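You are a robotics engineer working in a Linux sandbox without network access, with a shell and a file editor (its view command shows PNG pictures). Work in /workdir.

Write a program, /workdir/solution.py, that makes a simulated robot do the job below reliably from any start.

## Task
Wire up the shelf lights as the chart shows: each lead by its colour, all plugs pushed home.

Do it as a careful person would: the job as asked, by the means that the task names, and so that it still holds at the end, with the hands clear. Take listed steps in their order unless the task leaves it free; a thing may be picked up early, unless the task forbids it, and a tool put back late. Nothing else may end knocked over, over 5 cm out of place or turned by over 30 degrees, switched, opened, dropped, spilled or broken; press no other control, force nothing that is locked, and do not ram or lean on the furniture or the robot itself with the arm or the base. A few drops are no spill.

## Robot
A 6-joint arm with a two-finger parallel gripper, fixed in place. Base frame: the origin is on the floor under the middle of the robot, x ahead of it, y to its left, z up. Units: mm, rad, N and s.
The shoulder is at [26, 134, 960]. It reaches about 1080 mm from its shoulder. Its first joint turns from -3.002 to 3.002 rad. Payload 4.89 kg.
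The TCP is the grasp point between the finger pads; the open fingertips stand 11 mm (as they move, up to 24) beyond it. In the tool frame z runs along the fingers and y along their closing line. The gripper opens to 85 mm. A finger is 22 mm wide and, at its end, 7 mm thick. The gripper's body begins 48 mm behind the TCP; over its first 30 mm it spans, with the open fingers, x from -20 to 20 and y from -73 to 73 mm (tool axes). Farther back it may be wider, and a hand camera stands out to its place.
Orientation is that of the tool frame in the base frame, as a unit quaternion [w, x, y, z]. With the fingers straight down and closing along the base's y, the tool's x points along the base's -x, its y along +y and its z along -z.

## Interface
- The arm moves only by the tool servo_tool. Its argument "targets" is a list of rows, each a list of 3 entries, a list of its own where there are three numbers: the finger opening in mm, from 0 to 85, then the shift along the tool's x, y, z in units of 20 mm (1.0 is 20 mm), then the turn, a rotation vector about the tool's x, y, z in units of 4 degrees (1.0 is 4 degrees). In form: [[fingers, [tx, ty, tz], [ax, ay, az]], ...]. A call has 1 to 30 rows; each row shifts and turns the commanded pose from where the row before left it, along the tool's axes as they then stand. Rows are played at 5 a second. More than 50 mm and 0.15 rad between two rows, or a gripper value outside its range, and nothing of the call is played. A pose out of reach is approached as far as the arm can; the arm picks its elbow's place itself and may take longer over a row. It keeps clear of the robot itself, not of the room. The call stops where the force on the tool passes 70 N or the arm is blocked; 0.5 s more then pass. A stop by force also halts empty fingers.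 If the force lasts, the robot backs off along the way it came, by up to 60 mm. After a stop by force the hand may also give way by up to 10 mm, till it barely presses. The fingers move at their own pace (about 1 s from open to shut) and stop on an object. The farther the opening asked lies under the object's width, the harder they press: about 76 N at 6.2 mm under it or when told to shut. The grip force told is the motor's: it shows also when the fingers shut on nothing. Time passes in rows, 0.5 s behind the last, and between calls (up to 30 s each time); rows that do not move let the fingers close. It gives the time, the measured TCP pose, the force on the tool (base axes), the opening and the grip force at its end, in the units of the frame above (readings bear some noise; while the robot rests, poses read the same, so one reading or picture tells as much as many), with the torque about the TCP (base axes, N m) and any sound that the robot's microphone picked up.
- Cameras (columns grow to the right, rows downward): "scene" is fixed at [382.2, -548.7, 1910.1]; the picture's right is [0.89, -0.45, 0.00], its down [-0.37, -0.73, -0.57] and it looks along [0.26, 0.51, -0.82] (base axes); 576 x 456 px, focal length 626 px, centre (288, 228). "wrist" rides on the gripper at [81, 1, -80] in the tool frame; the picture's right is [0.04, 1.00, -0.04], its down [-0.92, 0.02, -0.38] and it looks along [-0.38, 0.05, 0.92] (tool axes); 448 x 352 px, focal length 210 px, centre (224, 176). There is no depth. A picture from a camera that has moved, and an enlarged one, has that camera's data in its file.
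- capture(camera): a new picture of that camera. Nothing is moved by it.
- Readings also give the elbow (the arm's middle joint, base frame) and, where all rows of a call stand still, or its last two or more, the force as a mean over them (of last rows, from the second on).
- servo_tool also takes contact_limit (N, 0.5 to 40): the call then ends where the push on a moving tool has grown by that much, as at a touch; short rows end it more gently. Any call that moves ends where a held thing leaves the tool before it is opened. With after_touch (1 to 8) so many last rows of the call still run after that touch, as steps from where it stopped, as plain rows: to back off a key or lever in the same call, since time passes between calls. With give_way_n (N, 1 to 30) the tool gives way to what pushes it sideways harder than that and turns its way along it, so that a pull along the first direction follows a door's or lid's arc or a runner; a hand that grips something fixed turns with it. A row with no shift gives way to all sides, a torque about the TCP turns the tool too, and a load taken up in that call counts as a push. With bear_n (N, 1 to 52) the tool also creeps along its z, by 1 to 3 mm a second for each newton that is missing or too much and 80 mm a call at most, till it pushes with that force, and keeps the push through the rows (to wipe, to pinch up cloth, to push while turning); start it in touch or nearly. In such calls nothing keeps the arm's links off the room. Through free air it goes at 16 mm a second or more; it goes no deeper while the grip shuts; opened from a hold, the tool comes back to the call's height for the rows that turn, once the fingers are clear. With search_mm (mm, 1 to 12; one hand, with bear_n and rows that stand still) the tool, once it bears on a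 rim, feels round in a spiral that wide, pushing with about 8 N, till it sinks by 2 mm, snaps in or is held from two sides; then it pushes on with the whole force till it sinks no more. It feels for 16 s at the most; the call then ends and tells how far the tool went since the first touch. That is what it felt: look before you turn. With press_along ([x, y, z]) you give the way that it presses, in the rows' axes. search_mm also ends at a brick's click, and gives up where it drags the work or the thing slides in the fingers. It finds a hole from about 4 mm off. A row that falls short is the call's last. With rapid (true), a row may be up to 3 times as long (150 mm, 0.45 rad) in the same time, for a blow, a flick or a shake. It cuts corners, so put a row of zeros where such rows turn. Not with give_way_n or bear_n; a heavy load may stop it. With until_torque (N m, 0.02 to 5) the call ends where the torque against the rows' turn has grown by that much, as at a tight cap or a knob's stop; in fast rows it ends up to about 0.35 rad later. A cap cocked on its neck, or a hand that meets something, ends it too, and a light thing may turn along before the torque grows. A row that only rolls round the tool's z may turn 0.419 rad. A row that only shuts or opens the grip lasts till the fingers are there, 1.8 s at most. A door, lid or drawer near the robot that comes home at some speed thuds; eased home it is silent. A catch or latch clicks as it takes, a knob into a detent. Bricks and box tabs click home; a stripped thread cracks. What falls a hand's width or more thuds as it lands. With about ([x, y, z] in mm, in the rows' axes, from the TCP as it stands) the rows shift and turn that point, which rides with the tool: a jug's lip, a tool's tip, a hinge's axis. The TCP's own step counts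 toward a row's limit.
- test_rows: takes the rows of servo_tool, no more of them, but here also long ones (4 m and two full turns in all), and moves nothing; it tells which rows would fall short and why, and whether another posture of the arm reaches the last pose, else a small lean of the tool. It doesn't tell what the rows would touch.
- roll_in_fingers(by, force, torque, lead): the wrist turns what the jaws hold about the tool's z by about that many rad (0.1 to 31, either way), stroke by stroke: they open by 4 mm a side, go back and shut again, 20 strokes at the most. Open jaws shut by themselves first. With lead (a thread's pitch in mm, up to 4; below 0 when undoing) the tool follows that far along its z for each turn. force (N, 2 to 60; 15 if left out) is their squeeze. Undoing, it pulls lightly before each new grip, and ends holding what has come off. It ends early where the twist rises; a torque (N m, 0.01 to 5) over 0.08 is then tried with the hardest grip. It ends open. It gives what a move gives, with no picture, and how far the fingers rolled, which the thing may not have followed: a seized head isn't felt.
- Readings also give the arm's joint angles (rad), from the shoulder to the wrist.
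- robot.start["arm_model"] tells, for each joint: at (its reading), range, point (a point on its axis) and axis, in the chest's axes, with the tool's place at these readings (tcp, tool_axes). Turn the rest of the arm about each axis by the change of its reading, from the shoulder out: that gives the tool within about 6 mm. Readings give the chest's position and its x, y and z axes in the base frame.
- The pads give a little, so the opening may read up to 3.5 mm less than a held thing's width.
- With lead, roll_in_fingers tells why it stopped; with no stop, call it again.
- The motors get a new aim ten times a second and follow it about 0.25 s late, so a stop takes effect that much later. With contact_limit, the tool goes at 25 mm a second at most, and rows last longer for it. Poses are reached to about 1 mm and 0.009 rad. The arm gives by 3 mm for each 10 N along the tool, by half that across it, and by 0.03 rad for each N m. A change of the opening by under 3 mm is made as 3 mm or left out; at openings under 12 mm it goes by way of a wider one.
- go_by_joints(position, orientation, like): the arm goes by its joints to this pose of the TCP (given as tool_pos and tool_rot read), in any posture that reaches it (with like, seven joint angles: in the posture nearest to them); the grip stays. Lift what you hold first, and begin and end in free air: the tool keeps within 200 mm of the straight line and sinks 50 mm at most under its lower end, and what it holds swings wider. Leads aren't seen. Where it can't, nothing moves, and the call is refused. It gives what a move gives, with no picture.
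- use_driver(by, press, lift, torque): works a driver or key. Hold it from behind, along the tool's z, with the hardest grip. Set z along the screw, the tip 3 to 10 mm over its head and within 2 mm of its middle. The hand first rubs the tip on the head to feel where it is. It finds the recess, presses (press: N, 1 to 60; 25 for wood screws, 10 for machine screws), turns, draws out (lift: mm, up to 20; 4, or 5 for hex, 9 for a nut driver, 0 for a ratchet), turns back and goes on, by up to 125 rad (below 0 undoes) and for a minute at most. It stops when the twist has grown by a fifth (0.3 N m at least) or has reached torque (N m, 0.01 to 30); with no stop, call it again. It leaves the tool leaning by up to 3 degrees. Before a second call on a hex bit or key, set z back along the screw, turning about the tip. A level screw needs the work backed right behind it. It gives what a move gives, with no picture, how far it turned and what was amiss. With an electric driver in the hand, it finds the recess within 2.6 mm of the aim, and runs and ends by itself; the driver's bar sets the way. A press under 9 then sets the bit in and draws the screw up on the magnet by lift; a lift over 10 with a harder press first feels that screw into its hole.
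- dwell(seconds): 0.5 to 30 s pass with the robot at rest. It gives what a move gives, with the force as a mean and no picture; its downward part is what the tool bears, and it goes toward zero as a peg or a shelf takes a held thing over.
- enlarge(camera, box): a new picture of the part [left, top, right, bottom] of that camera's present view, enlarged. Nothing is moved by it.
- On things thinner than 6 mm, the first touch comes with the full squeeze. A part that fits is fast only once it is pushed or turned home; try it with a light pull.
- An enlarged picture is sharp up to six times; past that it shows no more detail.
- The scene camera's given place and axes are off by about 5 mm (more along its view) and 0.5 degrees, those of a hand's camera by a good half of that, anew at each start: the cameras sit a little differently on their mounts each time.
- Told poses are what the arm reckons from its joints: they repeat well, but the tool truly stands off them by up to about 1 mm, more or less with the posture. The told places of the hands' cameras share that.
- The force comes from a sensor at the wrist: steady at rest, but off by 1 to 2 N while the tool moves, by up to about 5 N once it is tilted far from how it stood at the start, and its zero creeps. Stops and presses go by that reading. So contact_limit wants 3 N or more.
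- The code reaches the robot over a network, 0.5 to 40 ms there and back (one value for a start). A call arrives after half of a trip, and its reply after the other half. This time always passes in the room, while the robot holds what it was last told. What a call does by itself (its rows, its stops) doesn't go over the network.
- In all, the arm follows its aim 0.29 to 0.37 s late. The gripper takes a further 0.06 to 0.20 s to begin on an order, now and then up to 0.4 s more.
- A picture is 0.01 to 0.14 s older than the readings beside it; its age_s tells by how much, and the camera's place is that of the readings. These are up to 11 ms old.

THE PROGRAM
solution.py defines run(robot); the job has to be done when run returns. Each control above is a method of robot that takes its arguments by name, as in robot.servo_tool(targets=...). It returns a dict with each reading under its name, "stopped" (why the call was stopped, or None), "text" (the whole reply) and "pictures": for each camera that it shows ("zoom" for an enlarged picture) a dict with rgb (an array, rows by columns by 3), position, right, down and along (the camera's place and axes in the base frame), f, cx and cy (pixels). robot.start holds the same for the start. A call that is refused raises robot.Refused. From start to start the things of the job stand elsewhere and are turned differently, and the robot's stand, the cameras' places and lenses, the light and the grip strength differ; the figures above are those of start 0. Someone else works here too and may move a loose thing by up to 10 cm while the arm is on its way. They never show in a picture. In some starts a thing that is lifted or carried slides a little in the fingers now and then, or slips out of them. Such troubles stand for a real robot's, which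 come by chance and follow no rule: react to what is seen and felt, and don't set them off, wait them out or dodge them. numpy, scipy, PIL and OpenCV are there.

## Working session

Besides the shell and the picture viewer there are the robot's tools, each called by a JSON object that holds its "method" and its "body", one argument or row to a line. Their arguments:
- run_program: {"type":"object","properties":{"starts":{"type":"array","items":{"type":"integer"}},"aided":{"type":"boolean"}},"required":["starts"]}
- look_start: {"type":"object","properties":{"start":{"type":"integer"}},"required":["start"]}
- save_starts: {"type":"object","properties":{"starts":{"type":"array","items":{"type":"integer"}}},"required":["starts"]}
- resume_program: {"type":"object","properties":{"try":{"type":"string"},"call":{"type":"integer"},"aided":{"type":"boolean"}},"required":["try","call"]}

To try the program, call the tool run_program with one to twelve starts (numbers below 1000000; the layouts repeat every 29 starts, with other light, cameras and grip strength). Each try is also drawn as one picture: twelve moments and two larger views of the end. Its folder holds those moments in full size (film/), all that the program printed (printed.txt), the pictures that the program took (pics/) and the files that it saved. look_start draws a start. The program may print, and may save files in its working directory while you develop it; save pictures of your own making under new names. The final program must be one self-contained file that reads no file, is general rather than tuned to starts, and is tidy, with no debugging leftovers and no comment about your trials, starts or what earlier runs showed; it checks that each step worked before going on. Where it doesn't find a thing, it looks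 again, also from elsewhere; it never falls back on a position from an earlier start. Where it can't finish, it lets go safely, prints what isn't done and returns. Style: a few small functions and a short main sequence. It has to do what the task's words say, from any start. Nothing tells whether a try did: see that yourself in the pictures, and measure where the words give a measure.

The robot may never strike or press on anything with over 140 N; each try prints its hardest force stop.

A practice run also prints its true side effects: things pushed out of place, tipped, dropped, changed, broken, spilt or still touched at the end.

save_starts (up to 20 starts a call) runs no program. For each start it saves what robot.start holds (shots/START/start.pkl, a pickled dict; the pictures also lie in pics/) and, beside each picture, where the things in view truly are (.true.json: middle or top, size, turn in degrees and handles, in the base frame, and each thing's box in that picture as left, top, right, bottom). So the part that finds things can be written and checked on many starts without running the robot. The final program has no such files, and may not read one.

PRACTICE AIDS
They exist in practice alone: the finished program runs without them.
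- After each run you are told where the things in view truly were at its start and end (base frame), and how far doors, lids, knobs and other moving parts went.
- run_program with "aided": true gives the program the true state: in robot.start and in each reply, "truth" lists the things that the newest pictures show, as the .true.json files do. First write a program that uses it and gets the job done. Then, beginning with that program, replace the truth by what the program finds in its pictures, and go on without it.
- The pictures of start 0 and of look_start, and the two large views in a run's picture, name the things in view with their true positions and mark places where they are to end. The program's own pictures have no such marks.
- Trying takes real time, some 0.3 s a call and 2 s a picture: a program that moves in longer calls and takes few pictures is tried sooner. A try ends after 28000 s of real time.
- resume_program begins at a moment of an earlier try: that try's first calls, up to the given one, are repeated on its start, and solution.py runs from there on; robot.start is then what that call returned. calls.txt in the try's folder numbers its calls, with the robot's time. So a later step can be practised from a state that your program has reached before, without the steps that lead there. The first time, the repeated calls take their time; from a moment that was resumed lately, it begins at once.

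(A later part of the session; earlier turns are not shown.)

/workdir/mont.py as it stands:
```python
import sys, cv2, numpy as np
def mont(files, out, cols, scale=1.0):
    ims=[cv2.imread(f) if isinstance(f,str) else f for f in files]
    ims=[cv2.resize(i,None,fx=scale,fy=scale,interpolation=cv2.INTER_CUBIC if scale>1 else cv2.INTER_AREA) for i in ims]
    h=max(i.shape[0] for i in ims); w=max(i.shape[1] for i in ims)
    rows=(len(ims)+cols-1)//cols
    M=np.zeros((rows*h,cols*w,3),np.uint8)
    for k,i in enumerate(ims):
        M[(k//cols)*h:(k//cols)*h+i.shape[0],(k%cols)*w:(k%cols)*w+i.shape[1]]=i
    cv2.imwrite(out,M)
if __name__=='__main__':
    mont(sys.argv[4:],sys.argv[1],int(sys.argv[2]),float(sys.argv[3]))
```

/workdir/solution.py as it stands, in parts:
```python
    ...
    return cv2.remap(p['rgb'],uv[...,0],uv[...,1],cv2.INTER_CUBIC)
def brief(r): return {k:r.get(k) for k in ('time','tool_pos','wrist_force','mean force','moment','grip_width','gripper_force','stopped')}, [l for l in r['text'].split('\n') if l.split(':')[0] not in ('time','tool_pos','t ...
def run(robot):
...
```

View /workdir/v/a.png

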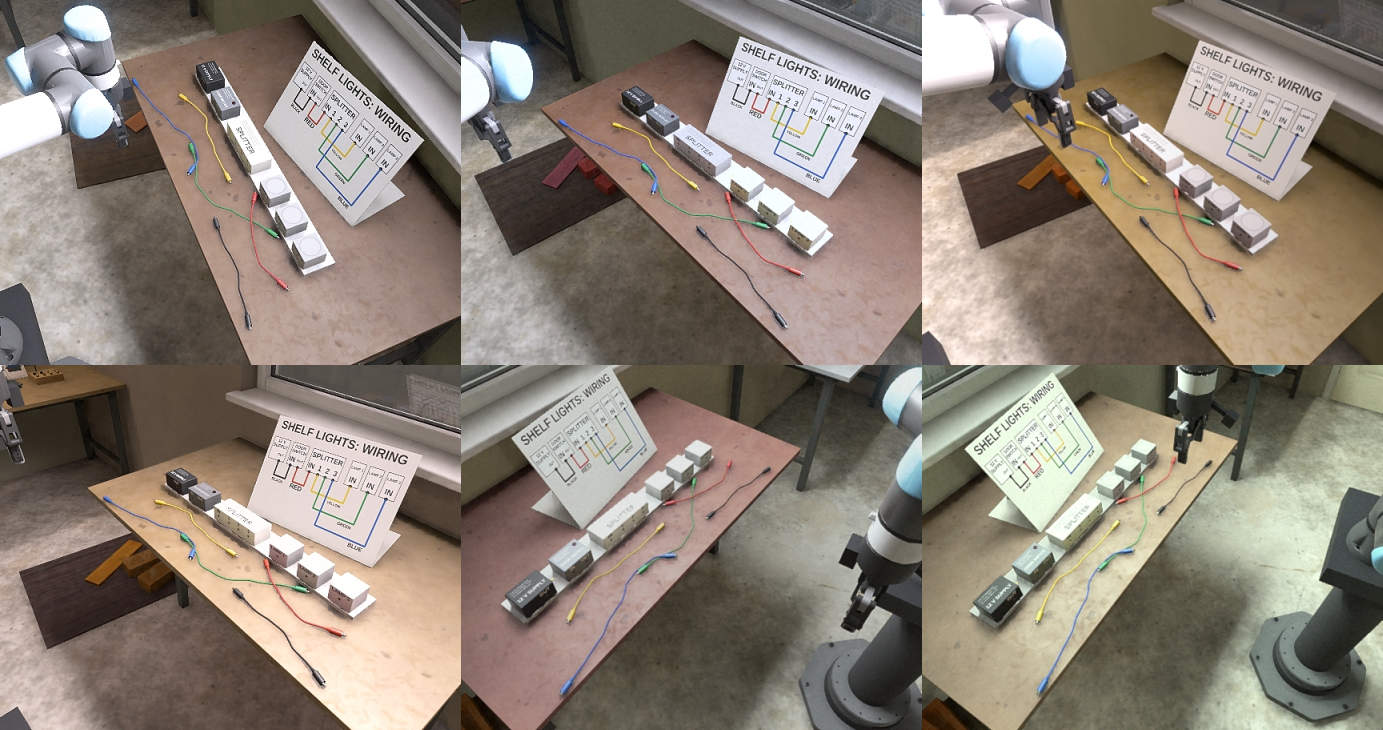

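```bash
cd /workdir; df -h . | tail -1; du -sh runs; mkdir -p src; cat > src/a_base.py <<'E'
"""Wire the shelf lights: find the sockets, then pick up each plug and push it home."""
from dataclasses import dataclass, replace

import cv2
import numpy as np
from scipy import ndimage
from scipy.optimize import least_squares
from scipy.spatial.transform import Rotation

UP = np.array([0.0, 0.0, 1.0])


def unit(v):
    return v / np.linalg.norm(v, axis=-1, keepdims=True)


def heading(yaw):
    return np.array([np.cos(yaw), np.sin(yaw), 0.0])


def wrap(angle, near=0.0):
    return near + (angle - near + np.pi) % (2 * np.pi) - np.pi


def tool_axes(angles):
    """Fingers down, facing along yaw, rolled about that heading and pitched forward."""
    yaw, pitch, roll = angles
    return Rotation.from_euler("ZXY", [yaw, roll, -pitch]).as_matrix() * [-1, 1, -1]


class Arm:
    def __init__(self, robot):
        self.robot, self.opening, self.angles = robot, 85.0, np.zeros(3)
        self.note(robot.start)

    def note(self, reply):
        self.reply, self.pos = reply, np.array(reply["tool_pos"])
        self.axes = Rotation.from_quat(np.roll(reply["tool_rot"], -1)).as_matrix()
        yaw, roll, pitch = Rotation.from_matrix(self.axes * [-1, 1, -1]).as_euler("ZXY")
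        self.angles = np.array([wrap(yaw, np.arctan2(self.pos[1], self.pos[0] - 60) - 0.2), -pitch, roll])
        self.width = reply["grip_width"]
        self.force = np.array(reply.get("mean force") or reply["wrist_force"])

    def rows(self, pos, angles, step, turn=0.13):
        shift, twist = pos - self.pos, angles - self.angles
        count = int(max(np.linalg.norm(shift) / step, np.linalg.norm(twist) / turn)) + 1
        axes = [tool_axes(self.angles + twist * i / count) for i in range(count + 1)]
        return [[self.opening, list(a.T @ shift / count / 20),
                 list(Rotation.from_matrix(a.T @ b).as_rotvec(degrees=True) / 4)]
                for a, b in zip(axes, axes[1:])]

    def move(self, pos, angles=None, step=40.0, rest=2, **options):
        rows = self.rows(pos, self.angles if angles is None else np.array(angles), step)
        rows += [[self.opening, [0, 0, 0], [0, 0, 0]]] * rest
        for i in range(0, len(rows), 30):
            self.note(self.robot.servo_tool(targets=rows[i:i + 30], **options))
            if self.reply["stopped"]:
                return False
        return True

    def grip(self, opening):
        self.opening = float(opening)
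        self.move(self.pos)


@dataclass
class View:
    """A wrist picture; the columns of axes are its right, down and along."""
    rgb: np.ndarray
    pos: np.ndarray
    axes: np.ndarray
    f: float
    centre: np.ndarray

    def corrected(self, error):
        return replace(self, pos=self.pos + self.axes @ error[:3],
                       axes=self.axes @ Rotation.from_rotvec(error[3:] / 1000).as_matrix())

    def project(self, points):
        local = (points - self.pos) @ self.axes
        return self.centre + self.f * local[..., :2] / np.maximum(local[..., 2:], 1)

    def on_level(self, pixels, z):
        ray = (pixels - self.centre) / self.f @ self.axes[:, :2].T + self.axes[:, 2]
        return self.pos + ray * (z - self.pos[2]) / ray[..., 2:]

    def sample(self, points, image=None):
        return cv2.remap(self.rgb if image is None else image, self.project(points).astype(np.float32), None,
                         cv2.INTER_LINEAR, borderMode=cv2.BORDER_REPLICATE)


def view_of(picture):
    axes = np.column_stack([picture[name] for name in ("right", "down", "along")])
    return View(picture["rgb"], np.array(picture["position"]), axes, picture["f"],
                np.array([picture["cx"], picture["cy"]]) - 0.5)
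E
cat src/a_base.py > solution.py; cat >> solution.py <<'E'
import pickle
def run(robot):
    arm=Arm(robot)
    sc=view_of(robot.start['pictures']['scene']);w=view_of(robot.start['pictures']['wrist'])
    mount=(w.pos-arm.pos)@arm.axes
    mid=sc.on_level(sc.centre,arm.pos[2]-280)
    out=[]
    for dy in (-60,-220):
        ang=(0,0.7,0)
        ok=arm.move(mid+[-190,dy,230]-tool_axes(ang)@mount,ang)
        print(ok,arm.reply['stopped'],arm.pos)
        out.append([vars(view_of(robot.enlarge(camera='wrist',box=[x,0,x+224,176])['pictures']['zoom'])) for x in (0,224)])
    pickle.dump(out,open('first.pkl','wb'))
E
```

```text
/dev/vda        252G  1.6G   80G   2% /
115M	runs
```

{"method": "run_program", "body": {
  "starts": [3,5,6,9,12,15,17,20]
}}

```text
start 3: the program ran to its end; ended at 4 s after 6 calls; force stops 0; side effects: none; picture: runs/007_start3/film.png
truly, at the start (base frame, mm): black lead middle [517.0, 50.0, 745.0]; black plug middle [494.0, 186.0, 748.0], turned -180.0 degrees; black plug middle [561.0, -74.0, 748.0], turned 1.0 degrees; red lead middle [603.0, 41.0, 745.0]; red plug middle [649.0, 166.0, 748.0], turned -32.0 degrees; red plug middle [651.0, -67.0, 748.0], turned -125.0 degrees; yellow lead middle [524.0, 498.0, 745.0]; yellow plug middle [531.0, 675.0, 748.0], turned 169.0 degrees; yellow plug middle [571.0, 330.0, 748.0], turned 119.0 degrees; green lead middle [600.0, 264.0, 745.0]; green plug middle [583.0, 447.0, 749.0], turned -128.0 degrees; green plug middle [540.0, 96.0, 748.0], turned -35.0 degrees; blue lead middle [451.0, 441.0, 744.0]; blue plug middle [480.0, 638.0, 748.0], turned 1.0 degrees; blue plug middle [538.0, 273.0, 748.0], turned -141.0 degrees
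truly, at the end (base frame, mm): black lead middle [517.0, 50.0, 745.0]; black plug middle [494.0, 186.0, 748.0], turned -180.0 degrees; black plug middle [561.0, -74.0, 748.0], turned 1.0 degrees; red lead middle [603.0, 41.0, 745.0]; red plug middle [649.0, 166.0, 748.0], turned -32.0 degrees; red plug middle [651.0, -67.0, 748.0], turned -125.0 degrees; yellow lead middle [524.0, 498.0, 745.0]; yellow plug middle [531.0, 675.0, 748.0], turned 169.0 degrees; yellow plug middle [571.0, 330.0, 748.0], turned 119.0 degrees; green lead middle [600.0, 264.0, 745.0]; green plug middle [583.0, 447.0, 749.0], turned -128.0 degrees; green plug middle [540.0, 96.0, 748.0], turned -35.0 degrees; blue lead middle [451.0, 441.0, 744.0]; blue plug middle [480.0, 638.0, 748.0], turned 1.0 degrees; blue plug middle [538.0, 273.0, 748.0], turned -141.0 degrees
True None [487.4 196.1 959.3]
True None [487.2  36.9 960.2]

start 5: the program ran to its end; ended at 5 s after 6 calls; force stops 0; side effects: none; picture: runs/007_start5/film.png
truly, at the start (base frame, mm): black lead middle [560.0, -9.0, 741.0]; black plug middle [557.0, 131.0, 744.0], turned 175.0 degrees; black plug middle [559.0, -149.0, 744.0], turned 5.0 degrees; red lead middle [624.0, 129.0, 741.0]; red plug middle [681.0, 251.0, 744.0], turned -36.0 degrees; red plug middle [644.0, 2.0, 744.0], turned -150.0 degrees; yellow lead middle [612.0, 527.0, 740.0]; yellow plug middle [651.0, 675.0, 744.0], turned -62.0 degrees; yellow plug middle [665.0, 361.0, 744.0], turned -167.0 degrees; green lead middle [588.0, 246.0, 742.0]; green plug middle [618.0, 443.0, 744.0], turned -6.0 degrees; green plug middle [535.0, 56.0, 745.0], turned -100.0 degrees; blue lead middle [569.0, 470.0, 740.0]; blue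 plug middle [577.0, 690.0, 744.0], turned 0.0 degrees; blue plug middle [532.0, 256.0, 744.0], turned 168.0 degrees
truly, at the end (base frame, mm): black lead middle [560.0, -9.0, 741.0]; black plug middle [559.0, -149.0, 744.0], turned 5.0 degrees; red lead middle [624.0, 129.0, 741.0]; red plug middle [681.0, 251.0, 744.0], turned -36.0 degrees; red plug middle [644.0, 2.0, 744.0], turned -150.0 degrees; yellow lead middle [612.0, 527.0, 740.0]; yellow plug middle [651.0, 675.0, 744.0], turned -62.0 degrees; yellow plug middle [665.0, 361.0, 744.0], turned -167.0 degrees; green lead middle [588.0, 246.0, 742.0]; green plug middle [618.0, 443.0, 744.0], turned -6.0 degrees; green plug middle [535.0, 56.0, 745.0], turned -100.0 degrees; blue lead middle [569.0, 470.0, 740.0]; blue plug middle [577.0, 690.0, 744.0], turned 0.0 degrees
True None [ 556.9  199.8 1016. ]
True None [ 557.2   40.4 1015.4]

start 6: the program ran to its end; ended at 4 s after 6 calls; force stops 0; side effects: none; picture: runs/007_start6/film.png
truly, at the start (base frame, mm): black lead middle [701.0, -114.0, 738.0]; black plug middle [723.0, 4.0, 739.0], turned -173.0 degrees; black plug middle [594.0, -183.0, 740.0], turned -135.0 degrees; red lead middle [708.0, -84.0, 738.0]; red plug middle [753.0, 45.0, 739.0], turned -9.0 degrees; red plug middle [657.0, -206.0, 739.0], turned -173.0 degrees; yellow lead middle [810.0, 325.0, 736.0]; yellow plug middle [852.0, 497.0, 739.0], turned -15.0 degrees; yellow plug middle [764.0, 152.0, 739.0], turned 167.0 degrees; green lead middle [708.0, 219.0, 736.0]; green plug middle [694.0, 409.0, 739.0], turned 13.0 degrees; green plug middle [621.0, 70.0, 739.0], turned -51.0 degrees; blue lead middle [756.0, 419.0, 737.0]; blue plug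 middle [782.0, 607.0, 739.0], turned 32.0 degrees; blue plug middle [660.0, 236.0, 739.0], turned -174.0 degrees
truly, at the end (base frame, mm): black lead middle [701.0, -114.0, 738.0]; black plug middle [723.0, 4.0, 739.0], turned -173.0 degrees; black plug middle [594.0, -183.0, 740.0], turned -135.0 degrees; red lead middle [708.0, -84.0, 738.0]; red plug middle [753.0, 45.0, 739.0], turned -9.0 degrees; red plug middle [657.0, -206.0, 739.0], turned -173.0 degrees; yellow lead middle [810.0, 325.0, 736.0]; yellow plug middle [852.0, 497.0, 739.0], turned -15.0 degrees; yellow plug middle [764.0, 152.0, 739.0], turned 167.0 degrees; green lead middle [708.0, 219.0, 736.0]; green plug middle [694.0, 409.0, 739.0], turned 13.0 degrees; green plug middle [621.0, 70.0, 739.0], turned -51.0 degrees; blue lead middle [756.0, 419.0, 737.0]; blue plug middle [782.0, 607.0, 739.0], turned 32.0 degrees; blue plug middle [660.0, 236.0, 739.0], turned -174.0 degrees
True None [ 621.3  203.5 1033.7]
True None [ 622.7   42.5 1034.1]

start 9: the program ran to its end; ended at 5 s after 6 calls; force stops 0; side effects: none; picture: runs/007_start9/film.png
truly, at the start (base frame, mm): black lead middle [687.0, 258.0, 735.0]; black plug middle [669.0, 396.0, 738.0], turned -177.0 degrees; black plug middle [722.0, 130.0, 738.0], turned 19.0 degrees; red lead middle [639.0, 210.0, 735.0]; red plug middle [636.0, 350.0, 738.0], turned -168.0 degrees; red plug middle [640.0, 71.0, 738.0], turned 16.0 degrees; yellow lead middle [596.0, 679.0, 734.0]; yellow plug middle [588.0, 859.0, 738.0], turned 48.0 degrees; yellow plug middle [627.0, 501.0, 738.0], turned 162.0 degrees; green lead middle [673.0, 454.0, 734.0]; green plug middle [642.0, 652.0, 738.0], turned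 13.0 degrees; green plug middle [714.0, 257.0, 738.0], turned -176.0 degrees; blue lead middle [530.0, 601.0, 734.0]; blue plug middle [504.0, 815.0, 738.0], turned 26.0 degrees; blue plug middle [536.0, 387.0, 738.0], turned -150.0 degrees
truly, at the end (base frame, mm): black lead middle [687.0, 258.0, 735.0]; black plug middle [669.0, 396.0, 738.0], turned -177.0 degrees; black plug middle [722.0, 130.0, 738.0], turned 19.0 degrees; red lead middle [639.0, 210.0, 735.0]; red plug middle [636.0, 350.0, 738.0], turned -168.0 degrees; red plug middle [640.0, 71.0, 738.0], turned 16.0 degrees; yellow lead middle [596.0, 679.0, 734.0]; yellow plug middle [588.0, 859.0, 738.0], turned 48.0 degrees; yellow plug middle [627.0, 501.0, 738.0], turned 162.0 degrees; green lead middle [673.0, 454.0, 734.0]; green plug middle [642.0, 652.0, 738.0], turned 13.0 degrees; green plug middle [714.0, 257.0, 738.0], turned -176.0 degrees; blue lead middle [530.0, 601.0, 734.0]; blue plug middle [504.0, 815.0, 738.0], turned 26.0 degrees; blue plug middle [536.0, 387.0, 738.0], turned -150.0 degrees
True None [ 447.9  347.4 1003.8]
True None [ 448.5  187.9 1004.1]

start 12: the program ran to its end; ended at 5 s after 6 calls; force stops 0; side effects: none; picture: runs/007_start12/film.png
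truly, at the start (base frame, mm): black lead middle [486.0, 156.0, 750.0]; black plug middle [445.0, 290.0, 753.0], turned 44.0 degrees; black plug middle [525.0, 26.0, 753.0], turned 52.0 degrees; red lead middle [594.0, 261.0, 750.0]; red plug middle [573.0, 401.0, 753.0], turned 14.0 degrees; red plug middle [606.0, 121.0, 753.0], turned 177.0 degrees; yellow lead middle [507.0, 578.0, 754.0]; yellow plug middle [509.0, 753.0, 753.0], turned 172.0 degrees; yellow plug middle [573.0, 432.0, 754.0], turned 31.0 degrees; green lead middle [544.0, 401.0, 750.0]; green plug middle [545.0, 601.0, 753.0], turned 0.0 degrees; green plug middle [563.0, 201.0, 753.0], turned 178.0 degrees; blue lead middle [413.0, 665.0, 750.0]; blue plug middle [361.0, 855.0, 753.0], turned -8.0 degrees; blue plug middle [484.0, 487.0, 753.0], turned -12.0 degrees
truly, at the end (base frame, mm): black lead middle [486.0, 156.0, 750.0]; black plug middle [445.0, 290.0, 753.0], turned 44.0 degrees; black plug middle [525.0, 26.0, 753.0], turned 52.0 degrees; red lead middle [594.0, 261.0, 750.0]; red plug middle [573.0, 401.0, 753.0], turned 14.0 degrees; red plug middle [606.0, 121.0, 753.0], turned 177.0 degrees; yellow lead middle [507.0, 578.0, 754.0]; yellow plug middle [509.0, 753.0, 753.0], turned 172.0 degrees; yellow plug middle [573.0, 432.0, 754.0], turned 31.0 degrees; green lead middle [544.0, 401.0, 750.0]; green plug middle [545.0, 601.0, 753.0], turned 0.0 degrees; green plug middle [563.0, 201.0, 753.0], turned 178.0 degrees; blue lead middle [413.0, 665.0, 750.0]; blue plug middle [361.0, 855.0, 753.0], turned -8.0 degrees; blue plug middle [484.0, 487.0, 753.0], turned -12.0 degrees
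True None [ 384.5  370.1 1052.1]
True None [ 385.9  209.  1051.2]

start 15: the program ran to its end; ended at 4 s after 6 calls; force stops 0; side effects: none; picture: runs/007_start15/film.png
truly, at the start (base frame, mm): black lead middle [582.0, 3.0, 733.0]; black plug middle [609.0, 138.0, 736.0], turned -21.0 degrees; black plug middle [618.0, -126.0, 736.0], turned -152.0 degrees; red lead middle [707.0, 25.0, 733.0]; red plug middle [740.0, 146.0, 736.0], turned -175.0 degrees; red plug middle [597.0, -36.0, 736.0], turned -94.0 degrees; yellow lead middle [830.0, 490.0, 733.0]; yellow plug middle [873.0, 665.0, 736.0], turned 155.0 degrees; yellow plug middle [807.0, 312.0, 736.0], turned -10.0 degrees; green lead middle [705.0, 247.0, 733.0]; green plug middle [710.0, 448.0, 736.0], turned -2.0 degrees; green plug middle [695.0, 45.0, 736.0], turned 176.0 degrees; blue lead middle [779.0, 439.0, 733.0]; blue plug middle [842.0, 651.0, 736.0], turned -11.0 degrees; blue plug middle [722.0, 225.0, 736.0], turned 151.0 degrees
truly, at the end (base frame, mm): black lead middle [582.0, 3.0, 733.0]; black plug middle [609.0, 138.0, 736.0], turned -21.0 degrees; black plug middle [618.0, -126.0, 736.0], turned -152.0 degrees; red lead middle [707.0, 25.0, 733.0]; red plug middle [740.0, 146.0, 736.0], turned -175.0 degrees; red plug middle [597.0, -36.0, 736.0], turned -94.0 degrees; yellow lead middle [830.0, 490.0, 733.0]; yellow plug middle [873.0, 665.0, 736.0], turned 155.0 degrees; yellow plug middle [807.0, 312.0, 736.0], turned -10.0 degrees; green lead middle [705.0, 247.0, 733.0]; green plug middle [710.0, 448.0, 736.0], turned -2.0 degrees; green plug middle [695.0, 45.0, 736.0], turned 176.0 degrees; blue lead middle [779.0, 439.0, 733.0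]; blue plug middle [842.0, 651.0, 736.0], turned -11.0 degrees; blue plug middle [722.0, 225.0, 736.0], turned 151.0 degrees
True None [656.5  93.9 953.5]
True None [657.9 -66.9 953.1]

start 17: the program ran to its end; ended at 4 s after 6 calls; force stops 0; side effects: none; picture: runs/007_start17/film.png
truly, at the start (base frame, mm): black lead middle [475.0, 249.0, 742.0]; black plug middle [435.0, 384.0, 745.0], turned -168.0 degrees; black plug middle [513.0, 113.0, 745.0], turned 20.0 degrees; red lead middle [514.0, 344.0, 742.0]; red plug middle [523.0, 484.0, 745.0], turned 173.0 degrees; red plug middle [501.0, 204.0, 745.0], turned 0.0 degrees; yellow lead middle [421.0, 785.0, 742.0]; yellow plug middle [449.0, 949.0, 745.0], turned 156.0 degrees; yellow plug middle [490.0, 644.0, 746.0], turned 34.0 degrees; green lead middle [507.0, 497.0, 742.0]; green plug middle [511.0, 697.0, 745.0], turned 7.0 degrees; green plug middle [539.0, 304.0, 746.0], turned -125.0 degrees; blue lead middle [356.0, 647.0, 741.0]; blue plug middle [344.0, 864.0, 745.0], turned -164.0 degrees; blue plug middle [410.0, 448.0, 745.0], turned 61.0 degrees
truly, at the end (base frame, mm): black lead middle [475.0, 249.0, 742.0]; black plug middle [435.0, 384.0, 745.0], turned -168.0 degrees; black plug middle [513.0, 113.0, 745.0], turned 20.0 degrees; red lead middle [514.0, 344.0, 742.0]; red plug middle [523.0, 484.0, 745.0], turned 173.0 degrees; red plug middle [501.0, 204.0, 745.0], turned 0.0 degrees; yellow lead middle [421.0, 785.0, 742.0]; yellow plug middle [449.0, 949.0, 745.0], turned 156.0 degrees; yellow plug middle [490.0, 644.0, 746.0], turned 34.0 degrees; green lead middle [507.0, 497.0, 742.0]; green plug middle [511.0, 697.0, 745.0], turned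 7.0 degrees; green plug middle [539.0, 304.0, 746.0], turned -125.0 degrees; blue lead middle [356.0, 647.0, 741.0]; blue plug middle [344.0, 864.0, 745.0], turned -164.0 degrees; blue plug middle [410.0, 448.0, 745.0], turned 61.0 degrees
True None [ 328.9  422.2 1014.5]
True None [ 328.5  289.1 1014.6]

start 20: the program ran to its end; ended at 4 s after 6 calls; force stops 0; side effects: none; picture: runs/007_start20/film.png
truly, at the start (base frame, mm): black lead middle [528.0, 246.0, 741.0]; black plug middle [454.0, 358.0, 744.0], turned 29.0 degrees; black plug middle [561.0, 116.0, 744.0], turned 178.0 degrees; red lead middle [574.0, 288.0, 741.0]; red plug middle [485.0, 376.0, 744.0], turned 48.0 degrees; red plug middle [616.0, 162.0, 744.0], turned -171.0 degrees; yellow lead middle [507.0, 659.0, 740.0]; yellow plug middle [454.0, 824.0, 744.0], turned 156.0 degrees; yellow plug middle [535.0, 481.0, 744.0], turned 106.0 degrees; green lead middle [512.0, 427.0, 741.0]; green plug middle [454.0, 608.0, 744.0], turned 2.0 degrees; green plug middle [621.0, 269.0, 744.0], turned -179.0 degrees; blue lead middle [337.0, 703.0, 738.0]; blue plug middle [400.0, 884.0, 744.0], turned -48.0 degrees; blue plug middle [433.0, 536.0, 744.0], turned -129.0 degrees
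truly, at the end (base frame, mm): black lead middle [528.0, 246.0, 741.0]; black plug middle [454.0, 358.0, 744.0], turned 29.0 degrees; black plug middle [561.0, 116.0, 744.0], turned 178.0 degrees; red lead middle [574.0, 288.0, 741.0]; red plug middle [485.0, 376.0, 744.0], turned 48.0 degrees; red plug middle [616.0, 162.0, 744.0], turned -171.0 degrees; yellow lead middle [507.0, 659.0, 740.0]; yellow plug middle [454.0, 824.0, 744.0], turned 156.0 degrees; yellow plug middle [535.0, 481.0, 744.0], turned 106.0 degrees; green lead middle [512.0, 427.0, 741.0]; green plug middle [454.0, 608.0, 744.0], turned 2.0 degrees; green plug middle [621.0, 269.0, 744.0], turned -179.0 degrees; blue lead middle [337.0, 703.0, 738.0]; blue plug middle [400.0, 884.0, 744.0], turned -48.0 degrees
True None [ 428.5  389.8 1022.4]
True None [ 429.6  230.4 1021.1]
```

```bash
cd /workdir; cat > t2.py <<'E'
import pickle,cv2,numpy as np,glob
from mont import mont
ims=[]
for f in sorted(glob.glob('runs/007_*/first.pkl')):
    d=pickle.load(open(f,'rb'))
    ims.append(np.hstack([x['rgb'] for x in d[0]])[::-1,::-1,::-1])
mont(ims,'v/a.png',2,1)
E
python3 t2.py
```

```text
(no output)
```

View /workdir/v/a.png

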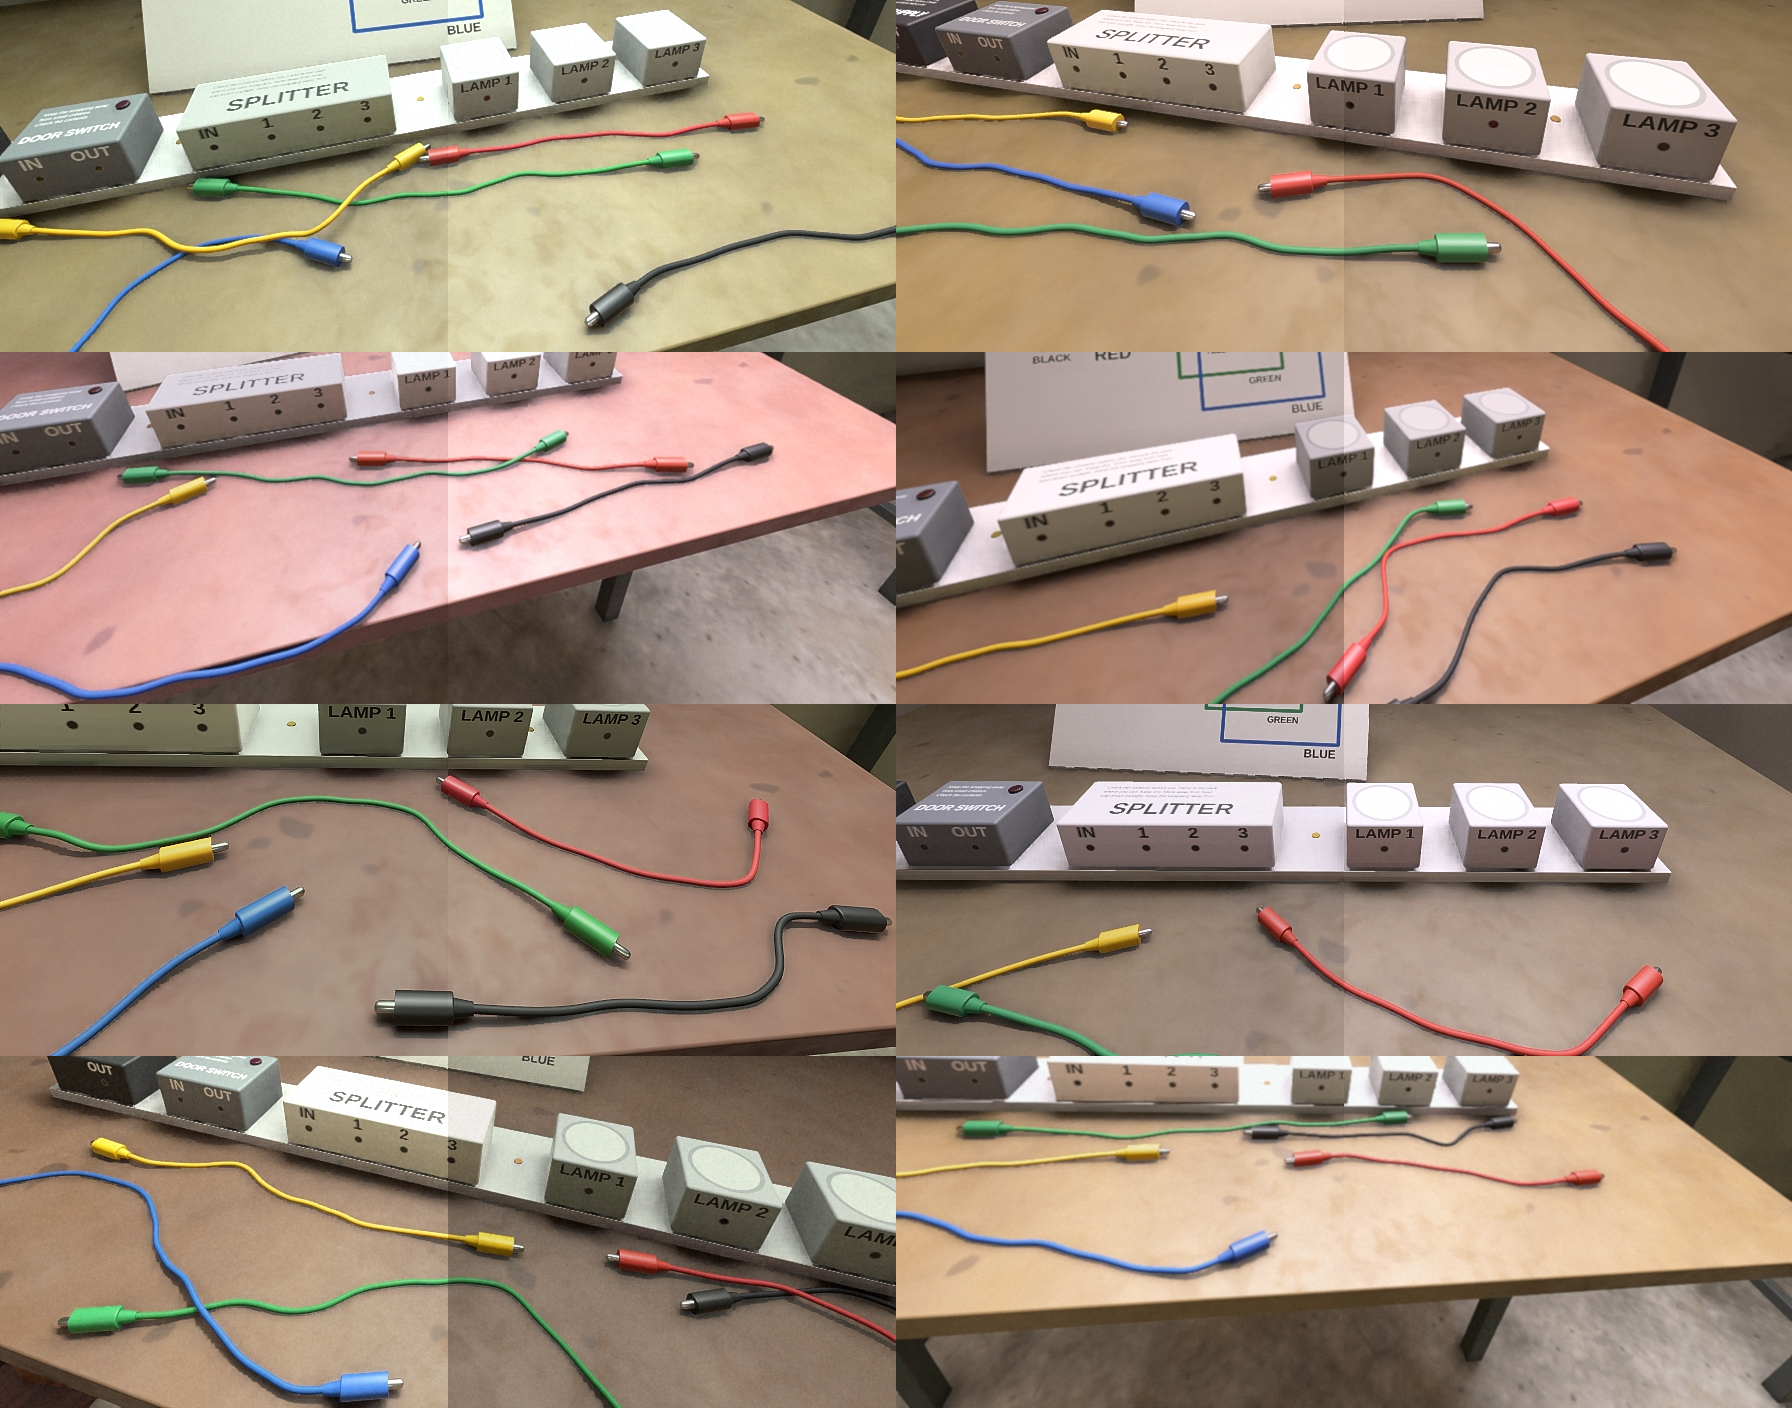

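```bash
cd /workdir; cat > src/b_survey.py <<'E'


class Camera:
    def __init__(self, robot, arm):
        self.robot, self.arm, self.error = robot, arm, np.zeros(6)
        view = view_of(robot.start["pictures"]["wrist"])
        self.mount = replace(view, pos=(view.pos - arm.pos) @ arm.axes, axes=arm.axes.T @ view.axes)
        self.size = np.array(view.rgb.shape[1::-1])

    def aim(self, target, distance, angles):
        """Put the target in the middle of what the fingers leave free."""
        sight = self.mount.pos + distance * np.array([-0.2, 0, 0.98])
        return self.arm.move(target - tool_axes(angles) @ sight, angles)

    def pixels(self, points):
        return self.mount.corrected(self.error).project((points - self.arm.pos) @ self.arm.axes)

    def zoom(self, pixel, times):
        half = self.size / 2 / times
        pixel = np.clip(pixel, half, self.size - half)
        box = [int(round(v)) for v in (*(pixel - half), *(pixel + half))]
        return view_of(self.robot.enlarge(camera="wrist", box=box)["pictures"]["zoom"]).corrected(self.error)


# The sockets from the left: supply out, switch in and out, splitter in and 1 to 3, lamps 1 to 3.
SOCKET_SPACING = np.array([671.0, 582, 538, 446, 398, 356, 314, 200, 100, 0])


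def log_grey(rgb, blur):
    return np.log(cv2.GaussianBlur(rgb.astype(np.float32).mean(axis=2), (0, 0), blur) + 10)


def dark_dots(view, z):
    """Lone dark dots, as points on the level z, and their contrast."""
    grey, contrast = log_grey(view.rgb, 1.2), 0
    for radius in (6, 9):
        ring = cv2.circle(np.zeros((19, 19), np.uint8), (9, 9), radius, 1)
        low, high = cv2.erode(grey, ring), cv2.dilate(grey, ring)
        contrast = np.maximum(contrast, low - grey - 0.7 * (high - low))
    contrast = cv2.GaussianBlur(contrast, (0, 0), 1.5)
    rows, cols = np.nonzero((contrast == ndimage.maximum_filter(contrast, 11)) & (contrast > 0.05))
    return view.on_level(np.column_stack([cols, rows]), z), contrast[rows, cols]


def socket_row(views, z):
    """The sockets of the splitter and the lamps as they appear on the level z, or None."""
    dots, contrast = (np.concatenate(part) for part in zip(*(dark_dots(view, z) for view in views)))
    best, best_score = None, 0
    for first in dots:
        for last in dots:
            length = np.linalg.norm(first - last)
            if first[1] - last[1] < 0.7 * length or not 280 < length < 700:
                continue
            row = last + np.outer(SOCKET_SPACING[3:] / SOCKET_SPACING[3], first - last)
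            gaps = np.linalg.norm(row[:, None] - dots, axis=2)
            hit = gaps.min(axis=1) < 0.012 * length
            score = contrast[gaps.argmin(axis=1)[hit]].sum()
            if hit.sum() >= 6 and score > best_score:
                best, best_score = row, score
    return best


def sight_row(camera, target, distance, angles):
    camera.aim(target, distance, angles)
    row = camera.pixels(target)[1]
    views = [camera.zoom([column, row], 2) for column in (0, camera.size[0])]
    return views[0].pos, socket_row(views, target[2])


def find_sockets(robot, camera):
    """All sockets to a few millimetres, from two sightings that agree."""
    scene = view_of(robot.start["pictures"]["scene"])
    middle = scene.on_level(scene.centre, robot.start["chest position"][2] - 180)
    for shift in ((100, -70), (100, -200), (100, 60), (200, -100), (20, -100), (180, 40), (180, -240)):
        eye, row = sight_row(camera, middle + [*shift, 0], 370, (0, 0.65, 0))
        if row is None:
            continue
        yaw = np.arctan2(row[-1, 0] - row[0, 0], row[0, 1] - row[-1, 1])
        eye2, row2 = sight_row(camera, row[2], 340, (yaw - 0.4, 0.85, 0))
        if row2 is None:
            continue
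        rays, rays2 = (row - eye) / (row - eye)[:, 2:], (row2 - eye2) / (row2 - eye2)[:, 2:]
        rise = np.sum((row2 - row) * (rays - rays2)) / np.sum((rays - rays2) ** 2)
        row, row2 = row + rise * rays, row2 + rise * rays2
        if np.abs(row - row2).max() < 10:
            return row2[-1] + np.outer(SOCKET_SPACING / SOCKET_SPACING[3], row2[0] - row2[-1])
    return None


def socket_pixel(view, guess, left):
    """The pixel of the socket's round rim near the guess, or None."""
    steps = np.arange(-110, 111) * 0.125
    grid = guess + steps[None, :, None] * left + steps[:, None, None] * UP
    slope = np.array(np.gradient(log_grey(view.sample(grid), 1.2)))
    slope /= np.linalg.norm(slope, axis=0) + 0.015
    offset = np.mgrid[-32:33, -32:33]
    distance = np.linalg.norm(offset, axis=0) + 1e-9
    score = 0
    for radius in range(21, 28):
        ring = np.exp(-(distance - radius) ** 2 / 2)
        score = np.maximum(score, sum(cv2.filter2D(s, -1, o / distance * ring / ring.sum())
                                      for s, o in zip(slope, offset)))
    print('   rim',round(float(score.max()),2),end='') #DEV
    return view.project(grid.reshape(-1, 3)[score.argmax()]) if score.max() > 0.55 else None


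def adjust(sightings, sockets):
    """Fit the camera's mounting error and the sockets, which lie in a level line, to the sightings."""
    def misfit(x):
        points = sockets + x[6:].reshape(-1, 3)
        forward = np.cross(unit(points[0] - points[-1]), UP)
        spread = points - points.mean(axis=0)
        seen = [(view.corrected(x[:6]).project(points[i]) - pixel) * np.linalg.norm(points[i] - view.pos) / view.f
                for i, view, pixel in sightings]
        return np.concatenate([*seen, spread @ UP, spread @ forward, 0.08 * x[:3], 0.04 * x[3:6], 0.005 * x[6:]])

    fit = least_squares(misfit, np.zeros(6 + sockets.size), loss="soft_l1", f_scale=0.3)
    good = np.linalg.norm(fit.fun[:2 * len(sightings)].reshape(-1, 2), axis=1) < 1
    counts = np.bincount([s[0] for s, ok in zip(sightings, good) if ok], minlength=len(sockets))
    print('\nBA',fit.x[:6],counts,len(good)-good.sum(),np.median(abs(fit.fun[:2*len(good)])),abs(fit.x[6:]).reshape(-1,3).max(0)) #DEV
    return fit.x[:6], sockets + fit.x[6:].reshape(-1, 3), counts


def measure_sockets(camera, sockets):
    """Look at every socket from several sides; this also calibrates the camera."""
    left = unit(sockets[0] - sockets[-1])
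    yaw = np.arctan2(-left[0], left[1])
    sightings = []
    for index, turn, pitch in ((4, 0, 0.85), (1, 0.5, 0.4), (1, 0, 0.85), (1, -0.4, 0.7), (4, -0.9, 0.35),
                               (5, 0, 0.25), (5, 0.9, 0.35), (8, -0.6, 0.5), (8, 0, 0.85), (9, 0.4, 0.5)):
        camera.aim(sockets[index], 190, (yaw + turn, pitch, 0))
        for i, (socket, pixel) in enumerate(zip(sockets, camera.pixels(sockets))):
            if np.linalg.norm(socket - sockets[index]) < 170 and np.all((pixel > 12) & (pixel < camera.size - 12)):
                view = camera.zoom(pixel, 6)
                found = socket_pixel(view, socket, left)
                if found is not None:
                    sightings.append((i, view, found))
    error, sockets, counts = adjust(sightings, sockets)
    if counts.min() < 1 or counts.sum() < 18:
        return None
    camera.error = error
    return sockets
E
cat src/a_base.py src/b_survey.py > solution.py; cat > t4.py <<'E'
from solution import *
import pickle,glob
np.set_printoptions(precision=1,suppress=True)
for f in sorted(glob.glob('runs/007_*/first.pkl')):
    for v in pickle.load(open(f,'rb')):
        vs=[View(**x) for x in v]
        r=socket_row(vs,780)
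        print(f,np.sort(np.concatenate([dark_dots(x,780)[1] for x in vs]))[::-1][:12]*100, None if r is None else (r[0],np.linalg.norm(r[0]-r[-1]).round()))
E
python3 t4.py
cat >> solution.py <<'E'
import pickle
np.set_printoptions(precision=1,suppress=True,linewidth=200)
def run(robot):
    arm=Arm(robot);cam=Camera(robot,arm)
    S0=find_sockets(robot,cam)
    S=measure_sockets(cam,S0)
    left=unit(S[0]-S[-1]);fw=np.cross(left,UP);yaw=np.arctan2(fw[1],fw[0])
    print('S',(S-S[-1])@left,S[-1],np.degrees(yaw))
    out=[]
    for u in (0,230,460,690):
        t=S[-1]+left*u-fw*110-UP*30
        ok=cam.aim(t,330,(yaw,-0.15,0))
        print(ok,end=' ')
        out.append(vars(cam.zoom(cam.pixels(t),1.7)))
    pickle.dump(dict(S=S,views=out,truth=robot.start['truth']),open('over.pkl','wb'))
E
```

```text
runs/007_start12/first.pkl [55.  48.9 46.8 46.2 33.2 33.1 27.5 22.1 17.6 17.6 12.7] (array([559.5, 597.3, 780. ]), np.float64(447.0))
runs/007_start12/first.pkl [49.1 45.2 44.9 41.5 33.3 32.4 32.1 23.4  8.2  5.9] (array([556.6, 594.3, 780. ]), np.float64(443.0))
runs/007_start15/first.pkl [76.  64.5 61.9 57.6 55.8 49.5 42.6 14.4  8.9  8.6  7.1  5.3] (array([824.8, 331.9, 780. ]), np.float64(418.0))
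runs/007_start15/first.pkl [67.1 62.7 51.1 45.4 33.8 30.3 16.9 11.7 10.3  7.4  5.2] (array([826.8, 323.8, 780. ]), np.float64(422.0))
runs/007_start17/first.pkl [41.6 39.  38.8 32.5 31.  26.5 23.6 20.4 19.1  9.6  6.8  6.6] (array([531.4, 661.9, 780. ]), np.float64(431.0))
runs/007_start17/first.pkl [42.9 41.6 34.2 33.2 27.8 27.6 25.5 21.  11.5  6.5  5.9  5.5] (array([530.4, 656.4, 780. ]), np.float64(429.0))
runs/007_start20/first.pkl [64.8 61.  57.2 52.7 38.8 30.3 19.5 18.  18.  12.5  8.8  8.5] (array([571.3, 594.9, 780. ]), np.float64(431.0))
runs/007_start20/first.pkl [76.8 61.3 57.2 33.2 30.3 21.9 20.  13.9  8.2  6.2  5.9  5. ] None
runs/007_start3/first.pkl [81.9 79.7 76.8 57.2 53.4 49.6 43.8 29.3 24.1 23.8 22.2  9.3] None
runs/007_start3/first.pkl [75.1 59.5 58.  42.  41.5 10.3  8.3  6.3] None
runs/007_start5/first.pkl [70.7 64.6 63.7 63.6 58.1 54.4 53.5 22.8 22.1 21.2  9.6  7.9] (array([712.8, 404.9, 780. ]), np.float64(429.0))
runs/007_start5/first.pkl [63.4 61.8 60.2 59.9 59.9 57.3 56.7 11.2  9.3  8.2  5. ] (array([712.4, 399. , 780. ]), np.float64(428.0))
runs/007_start6/first.pkl [78.5 67.2 53.4 49.8 49.  48.9 46.4 44.5 17.  14.  13.3 10.3] (array([841.7, 309.3, 780. ]), np.float64(429.0))
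runs/007_start6/first.pkl [58.9 51.1 47.5 46.2 43.4 42.3 37.4 28.  27.  26.7  8.3  6.8] (array([840.7, 301.5, 780. ]), np.float64(426.0))
runs/007_start9/first.pkl [43.  35.7 32.6 30.3 29.1 21.8 19.8 14.8 13.8 13.7 10.   6.9] (array([665.9, 573.9, 780. ]), np.float64(416.0))
runs/007_start9/first.pkl [46.7 46.  40.7 39.2 29.6 26.5 23.4 22.6 20.2 19.5 10.7  6.6] (array([665.2, 563.2, 780. ]), np.float64(415.0))
```

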